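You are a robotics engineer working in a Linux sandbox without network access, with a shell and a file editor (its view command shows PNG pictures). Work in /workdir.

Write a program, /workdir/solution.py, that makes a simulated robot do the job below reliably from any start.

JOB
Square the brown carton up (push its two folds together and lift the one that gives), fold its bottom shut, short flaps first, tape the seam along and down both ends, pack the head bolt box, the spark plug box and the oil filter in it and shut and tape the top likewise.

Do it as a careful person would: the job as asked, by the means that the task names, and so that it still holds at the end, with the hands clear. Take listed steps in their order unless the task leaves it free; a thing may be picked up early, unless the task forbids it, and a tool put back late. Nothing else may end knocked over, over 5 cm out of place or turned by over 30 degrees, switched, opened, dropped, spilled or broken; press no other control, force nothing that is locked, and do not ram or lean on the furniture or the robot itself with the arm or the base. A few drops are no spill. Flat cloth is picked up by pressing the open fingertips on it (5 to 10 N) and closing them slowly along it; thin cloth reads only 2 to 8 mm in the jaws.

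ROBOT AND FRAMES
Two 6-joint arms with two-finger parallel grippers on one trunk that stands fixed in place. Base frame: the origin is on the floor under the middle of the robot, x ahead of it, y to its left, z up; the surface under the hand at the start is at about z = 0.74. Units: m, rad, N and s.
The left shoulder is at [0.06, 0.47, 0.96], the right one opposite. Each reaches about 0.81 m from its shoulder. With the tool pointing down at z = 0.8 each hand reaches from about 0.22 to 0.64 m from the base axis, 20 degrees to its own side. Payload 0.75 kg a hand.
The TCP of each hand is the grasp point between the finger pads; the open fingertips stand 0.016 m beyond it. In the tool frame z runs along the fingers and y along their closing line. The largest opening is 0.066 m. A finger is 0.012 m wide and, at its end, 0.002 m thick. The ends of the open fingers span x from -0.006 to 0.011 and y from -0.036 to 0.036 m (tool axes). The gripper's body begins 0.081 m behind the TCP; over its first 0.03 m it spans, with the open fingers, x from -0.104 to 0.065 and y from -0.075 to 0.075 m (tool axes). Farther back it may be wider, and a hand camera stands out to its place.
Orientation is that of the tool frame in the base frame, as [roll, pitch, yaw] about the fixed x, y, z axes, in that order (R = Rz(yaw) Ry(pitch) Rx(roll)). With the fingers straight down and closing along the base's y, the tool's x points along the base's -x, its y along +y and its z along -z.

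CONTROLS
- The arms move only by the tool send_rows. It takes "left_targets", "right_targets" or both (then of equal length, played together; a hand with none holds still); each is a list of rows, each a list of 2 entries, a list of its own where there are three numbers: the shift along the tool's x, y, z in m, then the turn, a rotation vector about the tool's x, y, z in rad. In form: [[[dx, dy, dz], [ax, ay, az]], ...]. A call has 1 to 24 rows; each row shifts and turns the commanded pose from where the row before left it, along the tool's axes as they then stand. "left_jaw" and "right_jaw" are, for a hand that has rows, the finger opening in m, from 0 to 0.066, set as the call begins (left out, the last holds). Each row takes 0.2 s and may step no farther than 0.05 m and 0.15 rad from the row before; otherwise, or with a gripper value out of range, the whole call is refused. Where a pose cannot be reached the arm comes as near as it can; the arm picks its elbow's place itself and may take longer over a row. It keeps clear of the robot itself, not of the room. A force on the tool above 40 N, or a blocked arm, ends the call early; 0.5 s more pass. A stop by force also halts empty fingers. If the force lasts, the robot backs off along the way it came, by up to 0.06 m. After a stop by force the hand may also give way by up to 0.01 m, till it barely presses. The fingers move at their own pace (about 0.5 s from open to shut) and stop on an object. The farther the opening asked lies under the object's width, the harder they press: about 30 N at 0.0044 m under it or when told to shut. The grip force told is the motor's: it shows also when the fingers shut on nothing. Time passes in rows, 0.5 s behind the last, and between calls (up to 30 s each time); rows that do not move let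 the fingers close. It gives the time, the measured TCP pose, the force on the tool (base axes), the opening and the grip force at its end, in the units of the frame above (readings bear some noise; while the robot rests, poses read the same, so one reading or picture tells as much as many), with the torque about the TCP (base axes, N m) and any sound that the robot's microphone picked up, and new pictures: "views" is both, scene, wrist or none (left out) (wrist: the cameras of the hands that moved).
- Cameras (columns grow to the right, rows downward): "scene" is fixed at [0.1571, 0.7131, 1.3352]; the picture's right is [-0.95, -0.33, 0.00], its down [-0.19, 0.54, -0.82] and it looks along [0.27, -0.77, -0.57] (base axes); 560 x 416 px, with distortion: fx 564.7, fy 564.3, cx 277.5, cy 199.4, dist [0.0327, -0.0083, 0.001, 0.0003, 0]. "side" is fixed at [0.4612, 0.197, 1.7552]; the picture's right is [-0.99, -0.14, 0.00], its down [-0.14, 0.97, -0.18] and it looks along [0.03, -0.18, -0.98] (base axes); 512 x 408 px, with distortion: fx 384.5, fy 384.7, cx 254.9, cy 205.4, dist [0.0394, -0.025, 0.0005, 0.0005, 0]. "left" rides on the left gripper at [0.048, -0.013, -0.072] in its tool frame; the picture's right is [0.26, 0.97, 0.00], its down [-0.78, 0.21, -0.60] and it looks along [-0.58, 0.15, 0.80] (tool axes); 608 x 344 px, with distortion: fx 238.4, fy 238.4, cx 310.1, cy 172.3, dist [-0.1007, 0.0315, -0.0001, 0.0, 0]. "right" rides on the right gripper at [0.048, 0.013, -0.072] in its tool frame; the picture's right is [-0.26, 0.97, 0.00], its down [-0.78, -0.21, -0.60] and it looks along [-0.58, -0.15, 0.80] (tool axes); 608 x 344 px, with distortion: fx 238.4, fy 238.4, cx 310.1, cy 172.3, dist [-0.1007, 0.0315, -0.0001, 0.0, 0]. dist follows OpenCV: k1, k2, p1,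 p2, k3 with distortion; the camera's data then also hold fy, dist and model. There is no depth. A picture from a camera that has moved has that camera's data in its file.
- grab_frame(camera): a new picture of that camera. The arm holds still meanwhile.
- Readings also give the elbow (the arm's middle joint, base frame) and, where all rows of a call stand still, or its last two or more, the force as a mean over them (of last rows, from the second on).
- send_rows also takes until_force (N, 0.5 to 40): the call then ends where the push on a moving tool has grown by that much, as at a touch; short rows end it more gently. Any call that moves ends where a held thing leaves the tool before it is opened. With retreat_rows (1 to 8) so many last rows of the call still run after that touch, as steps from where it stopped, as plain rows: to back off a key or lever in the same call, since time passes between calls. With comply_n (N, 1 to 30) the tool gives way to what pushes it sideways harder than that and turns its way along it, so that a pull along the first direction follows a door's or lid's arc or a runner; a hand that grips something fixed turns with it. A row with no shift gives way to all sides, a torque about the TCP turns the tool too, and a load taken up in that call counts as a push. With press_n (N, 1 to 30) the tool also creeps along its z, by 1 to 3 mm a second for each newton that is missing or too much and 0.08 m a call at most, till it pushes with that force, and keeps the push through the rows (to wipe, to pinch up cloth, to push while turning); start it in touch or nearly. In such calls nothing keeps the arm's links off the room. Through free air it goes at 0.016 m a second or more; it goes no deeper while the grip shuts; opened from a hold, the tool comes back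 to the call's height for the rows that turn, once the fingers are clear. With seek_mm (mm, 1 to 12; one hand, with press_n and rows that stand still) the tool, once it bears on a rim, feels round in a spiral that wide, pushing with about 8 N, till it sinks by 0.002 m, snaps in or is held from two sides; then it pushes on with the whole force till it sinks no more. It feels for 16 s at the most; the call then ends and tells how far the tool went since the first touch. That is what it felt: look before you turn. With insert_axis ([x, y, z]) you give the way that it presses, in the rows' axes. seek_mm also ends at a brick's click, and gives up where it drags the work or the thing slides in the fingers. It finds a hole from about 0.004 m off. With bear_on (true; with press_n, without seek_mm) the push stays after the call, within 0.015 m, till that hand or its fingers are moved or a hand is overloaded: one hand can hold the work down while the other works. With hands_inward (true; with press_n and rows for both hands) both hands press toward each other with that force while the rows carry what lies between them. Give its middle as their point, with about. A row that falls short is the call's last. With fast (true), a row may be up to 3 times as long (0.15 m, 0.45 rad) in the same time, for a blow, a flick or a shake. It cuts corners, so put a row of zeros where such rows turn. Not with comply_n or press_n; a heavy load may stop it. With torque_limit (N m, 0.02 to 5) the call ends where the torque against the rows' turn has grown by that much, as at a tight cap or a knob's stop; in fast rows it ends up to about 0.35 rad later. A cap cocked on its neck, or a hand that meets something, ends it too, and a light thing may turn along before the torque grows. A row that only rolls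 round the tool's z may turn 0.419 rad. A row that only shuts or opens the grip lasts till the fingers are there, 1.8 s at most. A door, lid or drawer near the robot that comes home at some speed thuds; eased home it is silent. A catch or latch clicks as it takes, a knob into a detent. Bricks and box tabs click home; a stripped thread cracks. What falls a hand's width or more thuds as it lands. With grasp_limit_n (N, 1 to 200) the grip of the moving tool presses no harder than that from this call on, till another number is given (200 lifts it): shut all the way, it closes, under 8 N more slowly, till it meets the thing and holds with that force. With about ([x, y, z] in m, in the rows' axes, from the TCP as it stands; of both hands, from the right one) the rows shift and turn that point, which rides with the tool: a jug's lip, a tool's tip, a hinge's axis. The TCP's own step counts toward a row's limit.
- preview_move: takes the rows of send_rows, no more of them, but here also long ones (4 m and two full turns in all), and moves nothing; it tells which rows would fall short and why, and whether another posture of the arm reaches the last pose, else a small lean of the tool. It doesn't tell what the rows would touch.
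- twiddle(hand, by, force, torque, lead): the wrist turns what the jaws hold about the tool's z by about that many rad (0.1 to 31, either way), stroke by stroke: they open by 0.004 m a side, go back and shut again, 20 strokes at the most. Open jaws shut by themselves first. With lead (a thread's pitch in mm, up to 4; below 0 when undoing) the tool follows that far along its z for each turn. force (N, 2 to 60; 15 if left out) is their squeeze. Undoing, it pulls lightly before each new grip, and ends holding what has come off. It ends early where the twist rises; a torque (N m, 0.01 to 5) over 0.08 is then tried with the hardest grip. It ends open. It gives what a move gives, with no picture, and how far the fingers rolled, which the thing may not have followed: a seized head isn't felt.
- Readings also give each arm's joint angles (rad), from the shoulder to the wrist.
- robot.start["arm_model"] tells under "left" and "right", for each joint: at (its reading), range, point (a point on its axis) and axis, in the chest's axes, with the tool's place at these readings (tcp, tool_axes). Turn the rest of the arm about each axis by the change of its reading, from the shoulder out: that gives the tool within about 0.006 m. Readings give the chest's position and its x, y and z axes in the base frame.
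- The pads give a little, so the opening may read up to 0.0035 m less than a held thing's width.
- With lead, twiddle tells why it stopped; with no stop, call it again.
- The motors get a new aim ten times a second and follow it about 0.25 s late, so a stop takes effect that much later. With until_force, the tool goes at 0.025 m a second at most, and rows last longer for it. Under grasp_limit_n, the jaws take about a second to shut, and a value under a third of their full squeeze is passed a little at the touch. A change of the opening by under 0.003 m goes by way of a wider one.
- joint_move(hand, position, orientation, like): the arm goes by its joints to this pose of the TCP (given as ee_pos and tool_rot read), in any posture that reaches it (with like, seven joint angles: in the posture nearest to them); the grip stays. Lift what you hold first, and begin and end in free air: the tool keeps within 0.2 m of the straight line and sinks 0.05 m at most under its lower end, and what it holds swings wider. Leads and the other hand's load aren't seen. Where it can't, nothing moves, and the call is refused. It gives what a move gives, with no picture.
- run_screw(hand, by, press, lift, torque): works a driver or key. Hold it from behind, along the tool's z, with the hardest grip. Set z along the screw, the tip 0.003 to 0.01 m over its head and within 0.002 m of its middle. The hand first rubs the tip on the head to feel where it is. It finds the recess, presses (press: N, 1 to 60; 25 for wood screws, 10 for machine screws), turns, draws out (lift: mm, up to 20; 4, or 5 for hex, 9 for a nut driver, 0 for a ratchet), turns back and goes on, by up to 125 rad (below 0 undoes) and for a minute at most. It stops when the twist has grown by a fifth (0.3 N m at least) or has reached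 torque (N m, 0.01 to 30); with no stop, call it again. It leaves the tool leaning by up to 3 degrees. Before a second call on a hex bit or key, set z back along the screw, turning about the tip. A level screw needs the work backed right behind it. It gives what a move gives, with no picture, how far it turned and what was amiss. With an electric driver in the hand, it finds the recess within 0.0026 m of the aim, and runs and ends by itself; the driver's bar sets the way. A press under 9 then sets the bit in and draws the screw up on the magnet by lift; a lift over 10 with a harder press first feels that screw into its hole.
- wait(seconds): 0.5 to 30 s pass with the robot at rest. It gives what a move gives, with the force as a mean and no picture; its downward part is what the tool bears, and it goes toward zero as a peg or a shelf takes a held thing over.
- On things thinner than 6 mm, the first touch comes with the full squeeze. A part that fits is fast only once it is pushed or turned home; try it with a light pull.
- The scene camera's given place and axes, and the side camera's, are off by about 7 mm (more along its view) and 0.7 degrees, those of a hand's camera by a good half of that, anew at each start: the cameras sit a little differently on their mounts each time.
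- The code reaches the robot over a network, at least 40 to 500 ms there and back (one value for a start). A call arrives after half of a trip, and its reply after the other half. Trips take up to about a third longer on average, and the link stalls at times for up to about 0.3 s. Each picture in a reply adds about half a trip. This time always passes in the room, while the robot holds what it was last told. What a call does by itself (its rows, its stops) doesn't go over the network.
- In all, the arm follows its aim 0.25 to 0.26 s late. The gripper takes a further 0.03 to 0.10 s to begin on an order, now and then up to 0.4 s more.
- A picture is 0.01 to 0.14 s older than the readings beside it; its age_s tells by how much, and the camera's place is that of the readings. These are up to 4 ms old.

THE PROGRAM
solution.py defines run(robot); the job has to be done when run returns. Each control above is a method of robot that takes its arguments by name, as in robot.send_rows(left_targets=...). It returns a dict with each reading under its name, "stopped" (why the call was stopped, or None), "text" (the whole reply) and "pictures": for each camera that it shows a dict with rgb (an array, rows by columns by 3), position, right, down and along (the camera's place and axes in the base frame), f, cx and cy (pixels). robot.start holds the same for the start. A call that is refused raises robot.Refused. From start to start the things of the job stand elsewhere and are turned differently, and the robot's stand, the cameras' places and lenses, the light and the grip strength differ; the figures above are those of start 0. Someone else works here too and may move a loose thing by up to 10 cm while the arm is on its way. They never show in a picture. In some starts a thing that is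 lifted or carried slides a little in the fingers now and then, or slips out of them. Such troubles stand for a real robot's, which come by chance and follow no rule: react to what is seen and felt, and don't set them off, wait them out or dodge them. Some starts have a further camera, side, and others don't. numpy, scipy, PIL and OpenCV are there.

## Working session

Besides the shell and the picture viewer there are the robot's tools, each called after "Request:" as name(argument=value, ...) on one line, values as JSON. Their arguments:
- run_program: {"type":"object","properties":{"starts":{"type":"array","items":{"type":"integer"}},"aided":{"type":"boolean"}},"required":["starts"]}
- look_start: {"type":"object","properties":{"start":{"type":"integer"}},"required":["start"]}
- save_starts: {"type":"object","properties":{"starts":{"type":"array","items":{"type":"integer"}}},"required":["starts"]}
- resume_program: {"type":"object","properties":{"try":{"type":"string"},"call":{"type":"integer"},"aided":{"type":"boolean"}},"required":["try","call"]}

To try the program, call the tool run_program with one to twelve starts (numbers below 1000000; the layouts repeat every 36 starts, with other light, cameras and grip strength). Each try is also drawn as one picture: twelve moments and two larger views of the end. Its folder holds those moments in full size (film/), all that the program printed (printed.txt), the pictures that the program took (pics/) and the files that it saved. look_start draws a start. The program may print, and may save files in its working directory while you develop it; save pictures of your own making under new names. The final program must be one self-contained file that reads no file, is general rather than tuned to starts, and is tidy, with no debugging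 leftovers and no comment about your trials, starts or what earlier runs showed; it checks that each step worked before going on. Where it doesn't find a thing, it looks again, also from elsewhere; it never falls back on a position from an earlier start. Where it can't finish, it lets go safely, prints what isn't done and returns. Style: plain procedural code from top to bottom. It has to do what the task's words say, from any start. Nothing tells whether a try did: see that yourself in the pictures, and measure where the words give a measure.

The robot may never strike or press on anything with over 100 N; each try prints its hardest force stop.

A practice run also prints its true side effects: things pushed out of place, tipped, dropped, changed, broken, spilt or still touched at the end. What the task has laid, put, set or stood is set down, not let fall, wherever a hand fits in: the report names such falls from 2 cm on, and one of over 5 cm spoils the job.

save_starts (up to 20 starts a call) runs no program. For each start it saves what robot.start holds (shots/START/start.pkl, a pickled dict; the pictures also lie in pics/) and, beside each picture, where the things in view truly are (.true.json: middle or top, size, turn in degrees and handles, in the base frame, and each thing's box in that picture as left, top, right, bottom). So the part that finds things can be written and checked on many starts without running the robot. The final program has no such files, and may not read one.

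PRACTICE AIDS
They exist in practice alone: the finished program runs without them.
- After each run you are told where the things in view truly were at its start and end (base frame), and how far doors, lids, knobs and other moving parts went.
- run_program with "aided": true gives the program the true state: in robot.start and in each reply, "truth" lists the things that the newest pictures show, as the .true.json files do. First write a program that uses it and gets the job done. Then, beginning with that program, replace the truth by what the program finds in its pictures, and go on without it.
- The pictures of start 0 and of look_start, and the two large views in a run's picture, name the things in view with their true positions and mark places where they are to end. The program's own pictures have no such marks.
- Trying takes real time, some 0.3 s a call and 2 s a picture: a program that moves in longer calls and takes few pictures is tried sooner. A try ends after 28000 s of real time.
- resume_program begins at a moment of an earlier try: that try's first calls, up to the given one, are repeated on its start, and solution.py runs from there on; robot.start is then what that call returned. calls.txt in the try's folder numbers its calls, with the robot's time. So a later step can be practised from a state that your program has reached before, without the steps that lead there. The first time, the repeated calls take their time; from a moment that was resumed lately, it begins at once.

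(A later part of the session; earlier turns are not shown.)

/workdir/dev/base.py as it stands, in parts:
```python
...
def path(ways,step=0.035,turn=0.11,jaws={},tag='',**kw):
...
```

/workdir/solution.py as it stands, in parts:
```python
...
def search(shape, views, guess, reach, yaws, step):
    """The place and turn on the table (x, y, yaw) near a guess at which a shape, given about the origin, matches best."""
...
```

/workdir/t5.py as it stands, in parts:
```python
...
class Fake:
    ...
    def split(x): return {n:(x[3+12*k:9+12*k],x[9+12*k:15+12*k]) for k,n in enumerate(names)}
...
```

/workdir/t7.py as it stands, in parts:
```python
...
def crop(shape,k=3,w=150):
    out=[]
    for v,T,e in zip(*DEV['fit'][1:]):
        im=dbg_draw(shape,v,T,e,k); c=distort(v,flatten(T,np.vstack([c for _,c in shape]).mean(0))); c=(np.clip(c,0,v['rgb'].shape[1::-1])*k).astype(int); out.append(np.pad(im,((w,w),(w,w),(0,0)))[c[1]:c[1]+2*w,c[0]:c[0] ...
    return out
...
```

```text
truly, at the end (base frame, m): brown carton middle [0.451, -0.104, 0.792], turned -42.0 degrees; head bolt box middle [0.432, -0.192, 0.762], turned -131.0 degrees; brown carton inside top [0.4, -0.161, 0.748], turned -42.0 degrees; spark plug box middle [0.359, -0.175, 0.759], turned 141.0 degrees; oil filter middle [0.411, -0.136, 0.77], turned -121.0 degrees; brown carton back top flap middle [0.378, -0.193, 0.843], turned to 90.2 degrees (shut 90.0, open 0.0); brown carton right top flap middle [0.456, -0.213, 0.837], turned to 92.9 degrees (shut 90.0, open 0.0); red tape gun middle [0.433, -0.49, 0.769], turned -27.0 degrees; brown carton back wall middle [0.353, -0.222, 0.792], turned to 92.3 degrees (shut 90.0, open 0.0); brown carton right wall middle [0.485, -0.237, 0.792], turned to 87.7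 degrees (shut 90.0, open 0.0); brown carton front top flap middle [0.425, -0.132, 0.843], turned to 90.3 degrees (shut 90.0, open 0.0); brown carton left top flap middle [0.348, -0.113, 0.838], turned to 91.0 degrees (shut 90.0, open 0.0); brown carton back bottom flap middle [0.378, -0.193, 0.742], turned to 90.0 degrees (shut 90.0, open 0.0); brown carton left wall middle [0.318, -0.088, 0.792], turned to 87.7 degrees (shut 90.0, open 0.0); order board middle [0.518, 0.204, 0.749], turned 14.0 degrees; brown carton front bottom flap middle [0.425, -0.132, 0.742], turned to 90.0 degrees (shut 90.0, open 0.0)
truly, parts that move: brown carton front bottom flap turns from 90 (shut) to 0 (open) degrees: 0 at the start, 0 to 90.5 on the way, 90 at the end; brown carton left bottom flap turns from 90 (shut) to 0 (open) degrees: 0 at the start, 0 to 158.7 on the way, 89.7 at the end; brown carton back bottom flap turns from 90 (shut) to 0 (open) degrees: 0 at the start, 0 to 90.5 on the way, 90 at the end; brown carton left wall turns from 90 (shut) to 0 (open) degrees: 2 at the start, 2 to 135 on the way, 87.7 at the end; brown carton back wall turns from 90 (shut) to 0 (open) degrees: 178 at the start, 45 to 178 on the way, 92.3 at the end; brown carton left top flap turns from 90 (shut) to 0 (open) degrees: 0 at the start, 0 to 150 on the way, 91 at the end; brown carton front top flap turns from 90 (shut) to 0 (open) degrees: 0 at the start, -3 to 90.4 on the way, 90.3 at the end; brown carton back top flap turns from 90 (shut) to 0 (open) degrees: 0 at the start, -115.4 to 90.4 on the way, 90.2 at the end
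The carton is packed and taped.

start 7035: the program ran to its end; ended at 1624 s after 776 calls; force stops 1, the hardest at 40 N; side effects: none; picture: runs/089_start7035/film.png
truly, at the start (base frame, m): brown carton middle [0.438, -0.186, 0.742], turned -63.0 degrees; head bolt box middle [0.418, 0.107, 0.763], turned 135.0 degrees; brown carton inside top [0.398, -0.206, 0.818], turned -63.0 degrees; spark plug box middle [0.475, 0.163, 0.761], turned 135.0 degrees; oil filter middle [0.531, 0.218, 0.775], turned 135.0 degrees; order board middle [0.478, 0.166, 0.749], turned 135.0 degrees; brown carton left bottom flap middle [0.346, -0.193, 0.748], turned to 0.0 degrees (shut 90.0, open 0.0); brown carton front bottom flap middle [0.358, -0.226, 0.742], turned to 0.0 degrees (shut 90.0, open 0.0); brown carton left wall middle [0.422, -0.155, 0.748], turned to 2.0 degrees (shut 90.0, open 0.0); brown carton left top flap middle [0.497, -0.116, 0.748], turned to 0.0 degrees (shut 90.0, open 0.0); brown carton back bottom flap middle [0.427, -0.36, 0.751], turned to 0.0 degrees (shut 90.0, open 0.0); brown carton back wall middle [0.506, -0.319, 0.751], turned to 178.0 degrees (shut 90.0, open 0.0); brown carton front top flap middle [0.517, -0.146, 0.742], turned to 0.0 degrees (shut 90.0, open 0.0); brown carton back top flap middle [0.585, -0.279, 0.751], turned to 0.0 degrees (shut 90.0, open 0.0)
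truly, at the end (base frame, m): brown carton middle [0.491, -0.242, 0.792], turned -91.0 degrees; head bolt box middle [0.416, -0.285, 0.762], turned 179.0 degrees; brown carton inside top [0.414, -0.241, 0.748], turned -91.0 degrees; spark plug box middle [0.378, -0.217, 0.76], turned 89.0 degrees; oil filter middle [0.367, -0.074, 0.767], turned -76.0 degrees; brown carton right top flap middle [0.412, -0.356, 0.877], turned to -0.0 degrees (shut 90.0, open 0.0); brown carton back top flap middle [0.301, -0.245, 0.856], turned to -70.6 degrees (shut 90.0, open 0.0); brown carton right wall middle [0.412, -0.356, 0.792], turned to 87.4 degrees (shut 90.0, open 0.0); brown carton front top flap middle [0.491, -0.242, 0.881], turned to -0.4 degrees (shut 90.0, open 0.0); brown carton back wall middle [0.337, -0.245, 0.792], turned to 92.6 degrees (shut 90.0, open 0.0); brown carton right bottom flap middle [0.411, -0.318, 0.745], turned to 89.7 degrees (shut 90.0, open 0.0); brown carton left top flap middle [0.416, -0.132, 0.877], turned to -0.0 degrees (shut 90.0, open 0.0); red tape gun middle [0.483, -0.537, 0.769], turned 4.0 degrees; brown carton back bottom flap middle [0.376, -0.246, 0.742], turned to 90.0 degrees (shut 90.0, open 0.0); brown carton front bottom flap middle [0.453, -0.241, 0.742], turned to 90.1 degrees (shut 90.0, open 0.0); brown carton left wall middle [0.416, -0.132, 0.792], turned to 87.4 degrees (shut 90.0, open 0.0)
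truly, parts that move: brown carton left bottom flap turns from 90 (shut) to 0 (open) degrees: 0 at the start, 0 to 154.9 on the way, 89.8 at the end; brown carton front bottom flap turns from 90 (shut) to 0 (open) degrees: 0 at the start, -0.4 to 90.4 on the way, 90.1 at the end; brown carton left wall turns from 90 (shut) to 0 (open) degrees: 2 at the start, 2 to 135.1 on the way, 87.4 at the end; brown carton left top flap turns from 90 (shut) to 0 (open) degrees: 0 at the start, 0 to 0 on the way, -0 at the end; brown carton back bottom flap turns from 90 (shut) to 0 (open) degrees: 0 at the start, -1.5 to 90.5 on the way, 90 at the end; brown carton back wall turns from 90 (shut) to 0 (open) degrees: 178 at the start, 45 to 178 on the way, 92.6 at the end; brown carton front top flap turns from 90 (shut) to 0 (open) degrees: 0 at the start, -0.8 to 2.2 on the way, -0.4 at the end; brown carton back top flap turns from 90 (shut) to 0 (open) degrees: 0 at the start, -118 to 2.1 on the way, -70.6 at the end
Trouble: a move was cut short: stopped in row 1 (left hand): the force on the tool passed its limit at 40 N (the readings are from after the stop); the commanded pose is now the measured one
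Trouble: the spark plug box has been moved
Trouble: the spark plug box has been moved
Trouble: the spark plug box has been moved
Trouble: the spark plug box has been moved
Trouble: the spark plug box has been moved
Trouble: the oil filter has been moved
Trouble: the oil filter has been moved
Trouble: the oil filter has been moved
Trouble: the oil filter has been moved
Trouble: the oil filter has been moved
Trouble: the oil filter has been moved
Trouble: the oil filter has been moved
Trouble: the oil filter has been moved
Trouble: the oil filter has been moved
Trouble: the oil filter has been moved
Not done: pack the oil filter, shut and tape its top

start 7037: the program ran to its end; ended at 1599 s after 728 calls; force stops 0; side effects: none; picture: runs/089_start7037/film.png
truly, at the start (base frame, m): brown carton middle [0.418, -0.186, 0.742], turned -90.0 degrees; head bolt box middle [0.497, 0.067, 0.763], turned -178.0 degrees; brown carton inside top [0.373, -0.186, 0.818], turned -90.0 degrees; spark plug box middle [0.494, 0.147, 0.761], turned -178.0 degrees; oil filter middle [0.491, 0.226, 0.775], turned -178.0 degrees; order board middle [0.494, 0.152, 0.749], turned -178.0 degrees; brown carton left bottom flap middle [0.333, -0.151, 0.748], turned to 0.0 degrees (shut 90.0, open 0.0); brown carton front bottom flap middle [0.329, -0.186, 0.742], turned to 0.0 degrees (shut 90.0, open 0.0); brown carton left wall middle [0.418, -0.151, 0.748], turned to 2.0 degrees (shut 90.0, open 0.0); brown carton back bottom flap middle [0.329, -0.336, 0.751], turned to 0.0 degrees (shut 90.0, open 0.0); brown carton left top flap middle [0.503, -0.151, 0.748], turned to 0.0 degrees (shut 90.0, open 0.0); brown carton back wall middle [0.418, -0.336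, 0.751], turned to 178.0 degrees (shut 90.0, open 0.0); brown carton front top flap middle [0.507, -0.186, 0.742], turned to 0.0 degrees (shut 90.0, open 0.0); brown carton right bottom flap middle [0.333, -0.371, 0.744], turned to -0.0 degrees (shut 90.0, open 0.0); brown carton right wall middle [0.418, -0.371, 0.744], turned to 2.0 degrees (shut 90.0, open 0.0); brown carton back top flap middle [0.507, -0.336, 0.751], turned to 0.0 degrees (shut 90.0, open 0.0)
truly, at the end (base frame, m): brown carton middle [0.441, -0.11, 0.792], turned -43.0 degrees; head bolt box middle [0.423, -0.195, 0.762], turned -132.0 degrees; brown carton inside top [0.389, -0.166, 0.748], turned -43.0 degrees; spark plug box middle [0.347, -0.178, 0.759], turned -42.0 degrees; oil filter middle [0.402, -0.141, 0.77], turned -85.0 degrees; brown carton back top flap middle [0.368, -0.199, 0.843], turned to 90.3 degrees (shut 90.0, open 0.0); brown carton right top flap middle [0.445, -0.22, 0.835], turned to 95.8 degrees (shut 90.0, open 0.0); brown carton back wall middle [0.342, -0.227, 0.792], turned to 92.5 degrees (shut 90.0, open 0.0); brown carton right wall middle [0.474, -0.244, 0.792], turned to 87.5 degrees (shut 90.0, open 0.0); red tape gun middle [0.452, -0.57, 0.769], turned 5.0 degrees; brown carton front top flap middle [0.416, -0.138, 0.843], turned to 90.3 degrees (shut 90.0, open 0.0); brown carton left top flap middle [0.339, -0.117, 0.838], turned to 91.4 degrees (shut 90.0, open 0.0); brown carton back bottom flap middle [0.368, -0.199, 0.742], turned to 90.0 degrees (shut 90.0, open 0.0); brown carton left wall middle [0.309, -0.093, 0.792], turned to 87.5 degrees (shut 90.0, open 0.0); brown carton front bottom flap middle [0.416, -0.138, 0.742], turned to 90.0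 degrees (shut 90.0, open 0.0); brown carton left bottom flap middle [0.339, -0.117, 0.745], turned to 89.7 degrees (shut 90.0, open 0.0)
truly, parts that move: brown carton left bottom flap turns from 90 (shut) to 0 (open) degrees: 0 at the start, -0.7 to 156.8 on the way, 89.7 at the end; brown carton front bottom flap turns from 90 (shut) to 0 (open) degrees: 0 at the start, 0 to 90.4 on the way, 90 at the end; brown carton left wall turns from 90 (shut) to 0 (open) degrees: 2 at the start, 2 to 135.1 on the way, 87.5 at the end; brown carton back bottom flap turns from 90 (shut) to 0 (open) degrees: 0 at the start, 0 to 90.5 on the way, 90 at the end; brown carton left top flap turns from 90 (shut) to 0 (open) degrees: 0 at the start, 0 to 149.6 on the way, 91.4 at the end; brown carton back wall turns from 90 (shut) to 0 (open) degrees: 178 at the start, 45 to 178 on the way, 92.5 at the end; brown carton front top flap turns from 90 (shut) to 0 (open) degrees: 0 at the start, -2.4 to 90.4 on the way, 90.3 at the end; brown carton right bottom flap turns from 90 (shut) to 0 (open) degrees: -0 at the start, -0 to 162.3 on the way, 89.7 at the end
Trouble: the head bolt box has been moved
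The carton is packed and taped.

start 7039: the program ran to its end; ended at 1407 s after 652 calls; force stops 10, the hardest at 55 N; side effects: none; picture: runs/089_start7039/film.png
truly, at the start (base frame, m): brown carton middle [0.385, -0.097, 0.742], turned -85.0 degrees; head bolt box middle [0.546, 0.163, 0.763], turned 162.0 degrees; brown carton inside top [0.341, -0.101, 0.818], turned -85.0 degrees; spark plug box middle [0.57, 0.239, 0.761], turned 162.0 degrees; oil filter middle [0.595, 0.314, 0.775], turned 162.0 degrees; brown carton back wall middle [0.398, -0.247, 0.751], turned to 178.0 degrees (shut 90.0, open 0.0); brown carton left wall middle [0.382, -0.063, 0.748], turned to 2.0 degrees (shut 90.0, open 0.0); brown carton back bottom flap middle [0.31, -0.255, 0.751], turned to 0.0 degrees (shut 90.0, open 0.0); brown carton front bottom flap middle [0.296, -0.105, 0.742], turned to 0.0 degrees (shut 90.0, open 0.0); brown carton back top flap middle [0.487, -0.239, 0.751], turned to 0.0 degrees (shut 90.0, open 0.0); brown carton left bottom flap middle [0.297, -0.07, 0.748], turned to 0.0 degrees (shut 90.0, open 0.0); brown carton front top flap middle [0.473, -0.09, 0.742], turned to 0.0 degrees (shut 90.0, open 0.0); brown carton left top flap middle [0.466, -0.055, 0.748], turned to 0.0 degrees (shut 90.0, open 0.0); brown carton right bottom flap middle [0.317, -0.289, 0.744], turned to -0.0 degrees (shut 90.0, open 0.0); order board middle [0.572, 0.244, 0.749], turned 162.0 degrees; red tape gun middle [0.457, -0.432, 0.769], turned 19.0 degrees
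truly, at the end (base frame, m): brown carton middle [0.461, -0.214, 0.792], turned -99.0 degrees; head bolt box middle [0.382, -0.252, 0.762], turned 171.0 degrees; brown carton inside top [0.385, -0.203, 0.748], turned -99.0 degrees; spark plug box middle [0.353, -0.172, 0.76], turned -100.0 degrees; oil filter middle [0.414, -0.2, 0.771], turned -165.0 degrees; brown carton right top flap middle [0.368, -0.316, 0.877], turned to 0.0 degrees (shut 90.0, open 0.0); red tape gun middle [0.313, -0.484, 0.781], turned -14.0 degrees; brown carton right wall middle [0.368, -0.316, 0.792], turned to 87.6 degrees (shut 90.0, open 0.0); brown carton front top flap middle [0.462, -0.214, 0.881], turned to -0.8 degrees (shut 90.0, open 0.0); brown carton back top flap middle [0.272, -0.192, 0.854], turned to -72.7 degrees (shut 90.0, open 0.0); brown carton right bottom flap middle [0.372, -0.278, 0.746], turned to 89.9 degrees (shut 90.0, open 0.0); brown carton back wall middle [0.309, -0.197, 0.792], turned to 92.4 degrees (shut 90.0, open 0.0); brown carton left top flap middle [0.402, -0.095, 0.877], turned to 0.0 degrees (shut 90.0, open 0.0); brown carton back bottom flap middle [0.346, -0.203, 0.742], turned to 90.0 degrees (shut 90.0, open 0.0); brown carton front bottom flap middle [0.424, -0.209, 0.742], turned to 90.2 degrees (shut 90.0, open 0.0); brown carton left wall middle [0.402, -0.095, 0.792], turned to 87.6 degrees (shut 90.0, open 0.0)
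truly, parts that move: brown carton back wall turns from 90 (shut) to 0 (open) degrees: 178 at the start, 45 to 178 on the way, 92.4 at the end; brown carton left wall turns from 90 (shut) to 0 (open) degrees: 2 at the start, 2 to 135 on the way, 87.6 at the end; brown carton back bottom flap turns from 90 (shut) to 0 (open) degrees: 0 at the start, 0 to 90.6 on the way, 90 at the end; brown carton front bottom flap turns from 90 (shut) to 0 (open) degrees: 0 at the start, 0 to 90.6 on the way, 90.2 at the end; brown carton back top flap turns from 90 (shut) to 0 (open) degrees: 0 at the start, -121.5 to 2.9 on the way, -72.7 at the end; brown carton left bottom flap turns from 90 (shut) to 0 (open) degrees: 0 at the start, 0 to 162.4 on the way, 89.9 at the end; brown carton front top flap turns from 90 (shut) to 0 (open) degrees: 0 at the start, -2.3 to 2.5 on the way, -0.8 at the end; brown carton left top flap turns from 90 (shut) to 0 (open) degrees: 0 at the start, 0 to 0 on the way, 0 at the end
Trouble: a finger slipped off its fold
Trouble: a move was cut short: stopped in row 8 (right hand): the held thing left the tool; the commanded pose is now the measured one
The tape gun has slipped out of the fingers.
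Trouble: a move was cut short: stopped in row 4 (right hand): the force on the tool passed its limit at 55 N (the readings are from after the stop); the commanded pose is now the measured one
Trouble: a move was cut short: stopped in row 4 (right hand): the force on the tool passed its limit at 53 N (the readings are from after the stop); the commanded pose is now the measured one
Trouble: a move was cut short: stopped in row 4 (right hand): the force on the tool passed its limit at 55 N (the readings are from after the stop); the commanded pose is now the measured one
Trouble: a move was cut short: stopped in row 4 (right hand): the force on the tool passed its limit at 54 N (the readings are from after the stop); the commanded pose is now the measured one
Trouble: a move was cut short: stopped in row 4 (right hand): the force on the tool passed its limit at 54 N (the readings are from after the stop); the commanded pose is now the measured one
Trouble: a move was cut short: stopped in row 4 (right hand): the force on the tool passed its limit at 52 N (the readings are from after the stop); the commanded pose is now the measured one
Trouble: a move was cut short: stopped in row 4 (right hand): the force on the tool passed its limit at 55 N (the readings are from after the stop); the commanded pose is now the measured one
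Trouble: a move was cut short: stopped in row 4 (right hand): the force on the tool passed its limit at 46 N (the readings are from after the stop); the commanded pose is now the measured one
Trouble: a move was cut short: stopped in row 4 (right hand): the force on the tool passed its limit at 46 N (the readings are from after the stop); the commanded pose is now the measured one
Trouble: a move was cut short: stopped in row 4 (right hand): the force on the tool passed its limit at 55 N (the readings are from after the stop); the commanded pose is now the measured one
Not done: shut and tape its top

start 7042: the program ran to its end; ended at 1457 s after 698 calls; force stops 0; side effects: none; picture: runs/089_start7042/film.png
truly, at the start (base frame, m): brown carton middle [0.409, -0.076, 0.742], turned -72.0 degrees; head bolt box middle [0.514, 0.28, 0.763], turned -115.0 degrees; brown carton inside top [0.367, -0.091, 0.818], turned -72.0 degrees; spark plug box middle [0.442, 0.314, 0.761], turned -115.0 degrees; oil filter middle [0.37, 0.348, 0.775], turned -115.0 degrees; brown carton left bottom flap middle [0.318, -0.07, 0.748], turned to 0.0 degrees (shut 90.0, open 0.0); brown carton left wall middle [0.398, -0.043, 0.748], turned to 2.0 degrees (shut 90.0, open 0.0); brown carton front bottom flap middle [0.325, -0.105, 0.742], turned to 0.0 degrees (shut 90.0, open 0.0); brown carton left top flap middle [0.479, -0.016, 0.748], turned to 0.0 degrees (shut 90.0, open 0.0); brown carton front top flap middle [0.493, -0.048, 0.742], turned to 0.0 degrees (shut 90.0, open 0.0); order board middle [0.437, 0.316, 0.749], turned -115.0 degrees; brown carton back bottom flap middle [0.372, -0.247, 0.751], turned to 0.0 degrees (shut 90.0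, open 0.0); brown carton back wall middle [0.457, -0.219, 0.751], turned to 178.0 degrees (shut 90.0, open 0.0); brown carton back top flap middle [0.541, -0.19, 0.751], turned to 0.0 degrees (shut 90.0, open 0.0); leaflet middle [0.753, -0.032, 0.873], turned -84.0 degrees
truly, at the end (base frame, m): brown carton middle [0.44, -0.114, 0.792], turned -43.0 degrees; head bolt box middle [0.424, -0.2, 0.762], turned -133.0 degrees; brown carton inside top [0.387, -0.169, 0.748], turned -43.0 degrees; spark plug box middle [0.346, -0.183, 0.759], turned -42.0 degrees; oil filter middle [0.399, -0.143, 0.772], turned -23.0 degrees; brown carton back top flap middle [0.365, -0.201, 0.843], turned to 90.3 degrees (shut 90.0, open 0.0); brown carton right top flap middle [0.442, -0.223, 0.836], turned to 94.6 degrees (shut 90.0, open 0.0); brown carton back wall middle [0.339, -0.229, 0.792], turned to 92.2 degrees (shut 90.0, open 0.0); brown carton right wall middle [0.471, -0.248, 0.792], turned to 87.8 degrees (shut 90.0, open 0.0); order board middle [0.437, 0.316, 0.749], turned -115.0 degrees; red tape gun middle [0.512, -0.429, 0.769], turned -21.0 degrees; brown carton front top flap middle [0.414, -0.141, 0.843], turned to 90.5 degrees (shut 90.0, open 0.0); brown carton left top flap middle [0.336, -0.12, 0.834], turned to 97.1 degrees (shut 90.0, open 0.0); brown carton back bottom flap middle [0.365, -0.201, 0.742], turned to 90.0 degrees (shut 90.0, open 0.0); brown carton left wall middle [0.308, -0.095, 0.792], turned to 87.8 degrees (shut 90.0, open 0.0); brown carton front bottom flap middle [0.414, -0.141, 0.742], turned to 90.0 degrees (shut 90.0, open 0.0)
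truly, parts that move: brown carton left bottom flap turns from 90 (shut) to 0 (open) degrees: 0 at the start, 0 to 156.5 on the way, 89.7 at the end; brown carton left wall turns from 90 (shut) to 0 (open) degrees: 2 at the start, 2 to 135 on the way, 87.8 at the end; brown carton front bottom flap turns from 90 (shut) to 0 (open) degrees: 0 at the start, 0 to 90.5 on the way, 90 at the end; brown carton left top flap turns from 90 (shut) to 0 (open) degrees: 0 at the start, 0 to 161.5 on the way, 97.1 at the end; brown carton front top flap turns from 90 (shut) to 0 (open) degrees: 0 at the start, -2.2 to 90.5 on the way, 90.5 at the end; brown carton back bottom flap turns from 90 (shut) to 0 (open) degrees: 0 at the start, 0 to 90.4 on the way, 90 at the end; brown carton back wall turns from 90 (shut) to 0 (open) degrees: 178 at the start, 45 to 178 on the way, 92.2 at the end; brown carton back top flap turns from 90 (shut) to 0 (open) degrees: 0 at the start, -118.4 to 90.5 on the way, 90.3 at the end
The carton is packed and taped.
```

```bash
cd /workdir; cmp solution.py runs/089_start7035/solution.py && echo same; sed -n '/^def find_thing/,/^def scan_flaps/p' solution.py; for s in 7035 7039; do ls runs/089_start$s/pics | grep png | sort -n | sed 's/.png//;s/_left/L/;s/_right/R/;s/_scene/S/' | tail -62 | tr '\n' ' '; echo; done
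python3 - <<'EOF'
import glob,re,os
from PIL import Image,ImageDraw
W,H=195,134
M=Image.new('RGB',(8*W,4*H))
for r,st in enumerate((7016,7022,7026,7028,7030,7034,7037,7042)):
    fs=sorted((f for f in glob.glob(f'runs/089_start{st}/pics/*.png') if 'side' not in f),key=lambda f:int(os.path.basename(f).split('_')[0]))
    s=''.join(os.path.basename(f).split('_')[1][0].upper() for f in fs)
    b=[m for m in re.finditer('SRRLRS(L+)(R+)',s) if m.start()<len(s)*0.68][-1]; t=re.search('(L+)(R+)$',s)
    for c,i in enumerate([b.end(1)-1,b.end(2)-1,t.end(1)-1,t.end(2)-1]):
        im=Image.open(fs[i]).convert('RGB').crop((170,10,480,223)).resize((W,H)); ImageDraw.Draw(im).text((2,2),f'{st} '+('bottom' if c<2 else 'top'),fill=(255,255,0)); M.paste(im,((r%2*4+c)*W,r//2*H))
M.save('v/tape_089.png')
M=Image.new('RGB',(4*390,2*290))
for r,st in enumerate((7035,7039)):
    fs=sorted(glob.glob(f'runs/089_start{st}/pics/*.png'),key=lambda f:int(os.path.basename(f).split('_')[0]))
    pick=[f for f in fs if 'right' in f][-3:]+[sorted(glob.glob(f'runs/089_start{st}/film/*'))[-1]]
    for c,f in enumerate(pick):
        im=Image.open(f).convert('RGB'); im.thumbnail((390,290)); ImageDraw.Draw(im).text((2,2),f'{st} '+os.path.basename(f),fill=(255,255,0)); M.paste(im,(c*390,r*290))
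M.save('v/fail_089.png')
EOF
```

```text
same
def find_thing(name, hand, views=()):
    """Finds a part or the gun in the views at hand, or else by looking closer and all round. Gives the views."""
    views = list(views)
    known = name in JOB
    guess = place = place_of(JOB[name]) if known else AREA[hand]
    for corner in ((0, 0), (0, 0), (0, 0), (-1, -1), (0, 0), (1, 1), (0, 0), (-1, 1), (0, 0), (1, -1), (0, 0)):
        if views:
            place, sure = spot_thing(name, views[-3:], guess, 0.12 if known and len(views) < 3 else 0.28)
            confirmed = np.linalg.norm(place[:2] - guess[:2]) < 0.015 or sum(view['name'] in HANDS for view in views) > 1
            if sure and confirmed:
                note_thing(name, resting(name, *place))
                return views
        if any(corner):
            views.append(look(hand, vec(*(guess[:2] + 0.1 * vec(*corner)), TABLE), 0.42))
        else:
            views.append(look(hand, vec(*place[:2], TABLE + 0.03), 0.27, [view for view in views[-2:] if view['name'] == hand]))
    raise RuntimeError('the %s was not found' % name)


def check_thing(name, hand):
    """Takes a last look from where the hand is, and objects if a part or the gun has been moved."""
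    known, height = place_of(JOB[name]), JOB[name][2, 3]
    for camera in (hand, 'scene'):
        place, _, share = fit(lambda place: thing_shape(name, lying(*place, height)), [take(camera)], known, (0.004, 0.004, 3), (12, 6, 3))
        if share > (0.33 if camera == hand else 0.6) and np.linalg.norm(place[:2] - known[:2]) < 0.009:
            return
    raise RuntimeError('the %s has been moved' % name)


def scan_flaps(shape_of, views, figures):
583R 591R 613L 620L 644R 650R 651S 657L 659R 660S 662R 664R 669R 670S 676L 678R 679S 681R 686R 687S 693L 695R 696S 698R 703R 704S 710L 712R 713S 715R 720R 721S 727L 729R 730S 732R 737R 738S 744L 746R 747S 749R 754R 755S 761L 763R 764S 766R 772R 773S 779L 781R 782S 784R 792R 793S 799L 801R 802S 804R 812R 813S 
354R 355S 357L 359R 365L 366R 367S 379L 381R 382S 389L 390R 391S 407L 409R 410S 415L 416R 417S 427L 429R 430S 432L 437L 458R 461R 483L 487L 509R 511R 519R 543L 551L 572R 576R 606L 609R 610S 616L 618R 619S 626L 628R 629S 636L 638R 639S 646L 648R 649S 655L 657R 658S 664L 666R 667S 674L 676R 677S 684L 686R 687S 
```

View /workdir/v/fail_089.png

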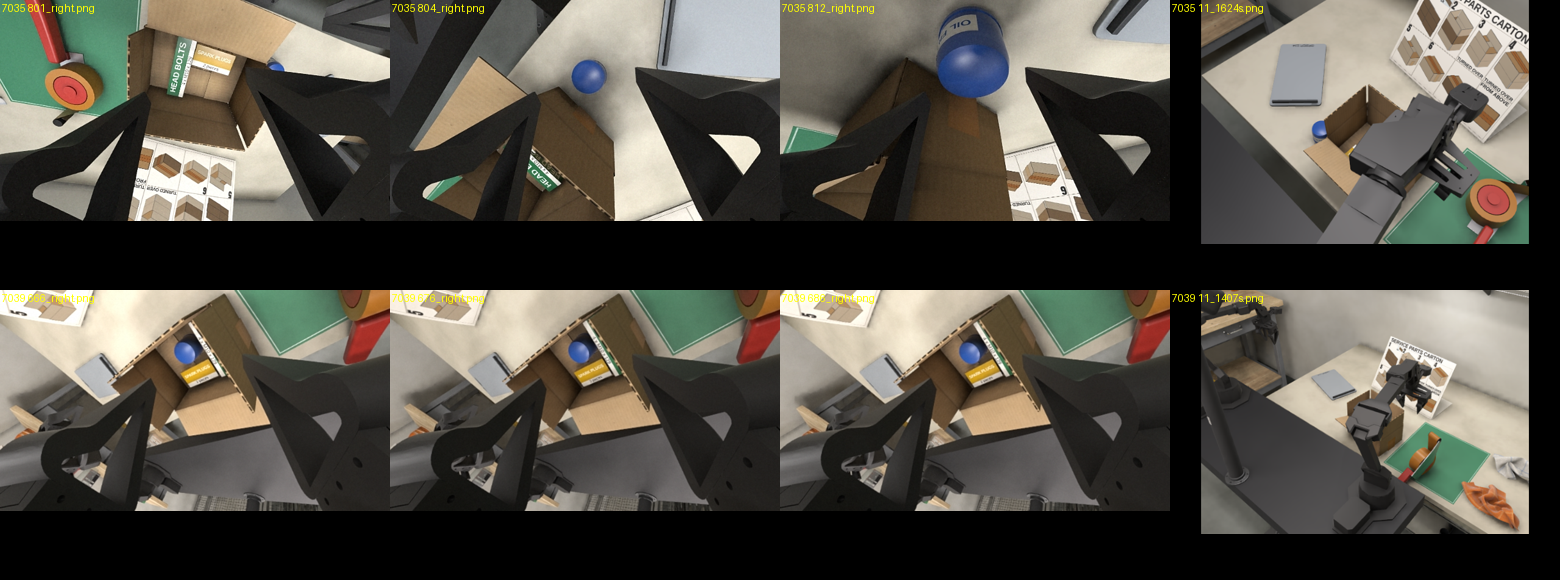

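View /workdir/v/tape_089.png

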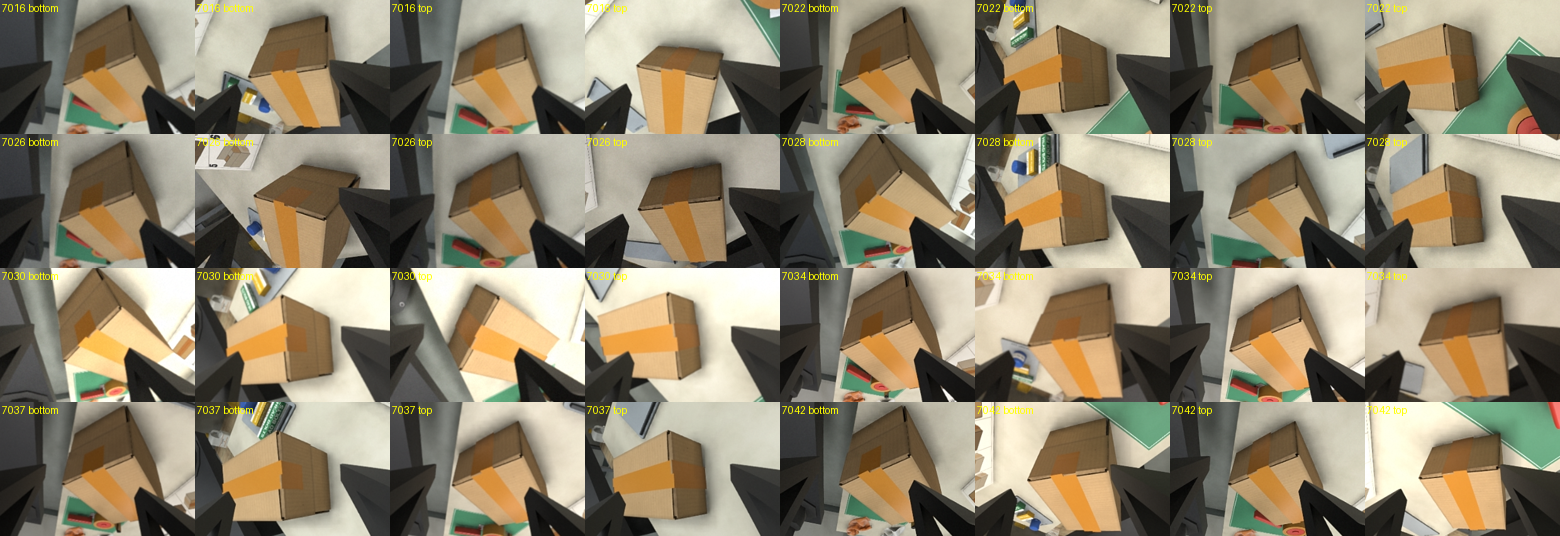

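```bash
cd /workdir && cmp solution.py solution_089.py && echo "identical to tested file" && python3 -c "import ast;ast.parse(open('solution.py').read());print('parses')" && wc -l solution.py && grep -nE "open\(|pickle|truth|\.save\(|imwrite|np\.load" solution.py | head
```

```text
identical to tested file
parses
2321 solution.py
1293:def break_open(plans, along):
1323:        ways = break_open(plans, along)
```

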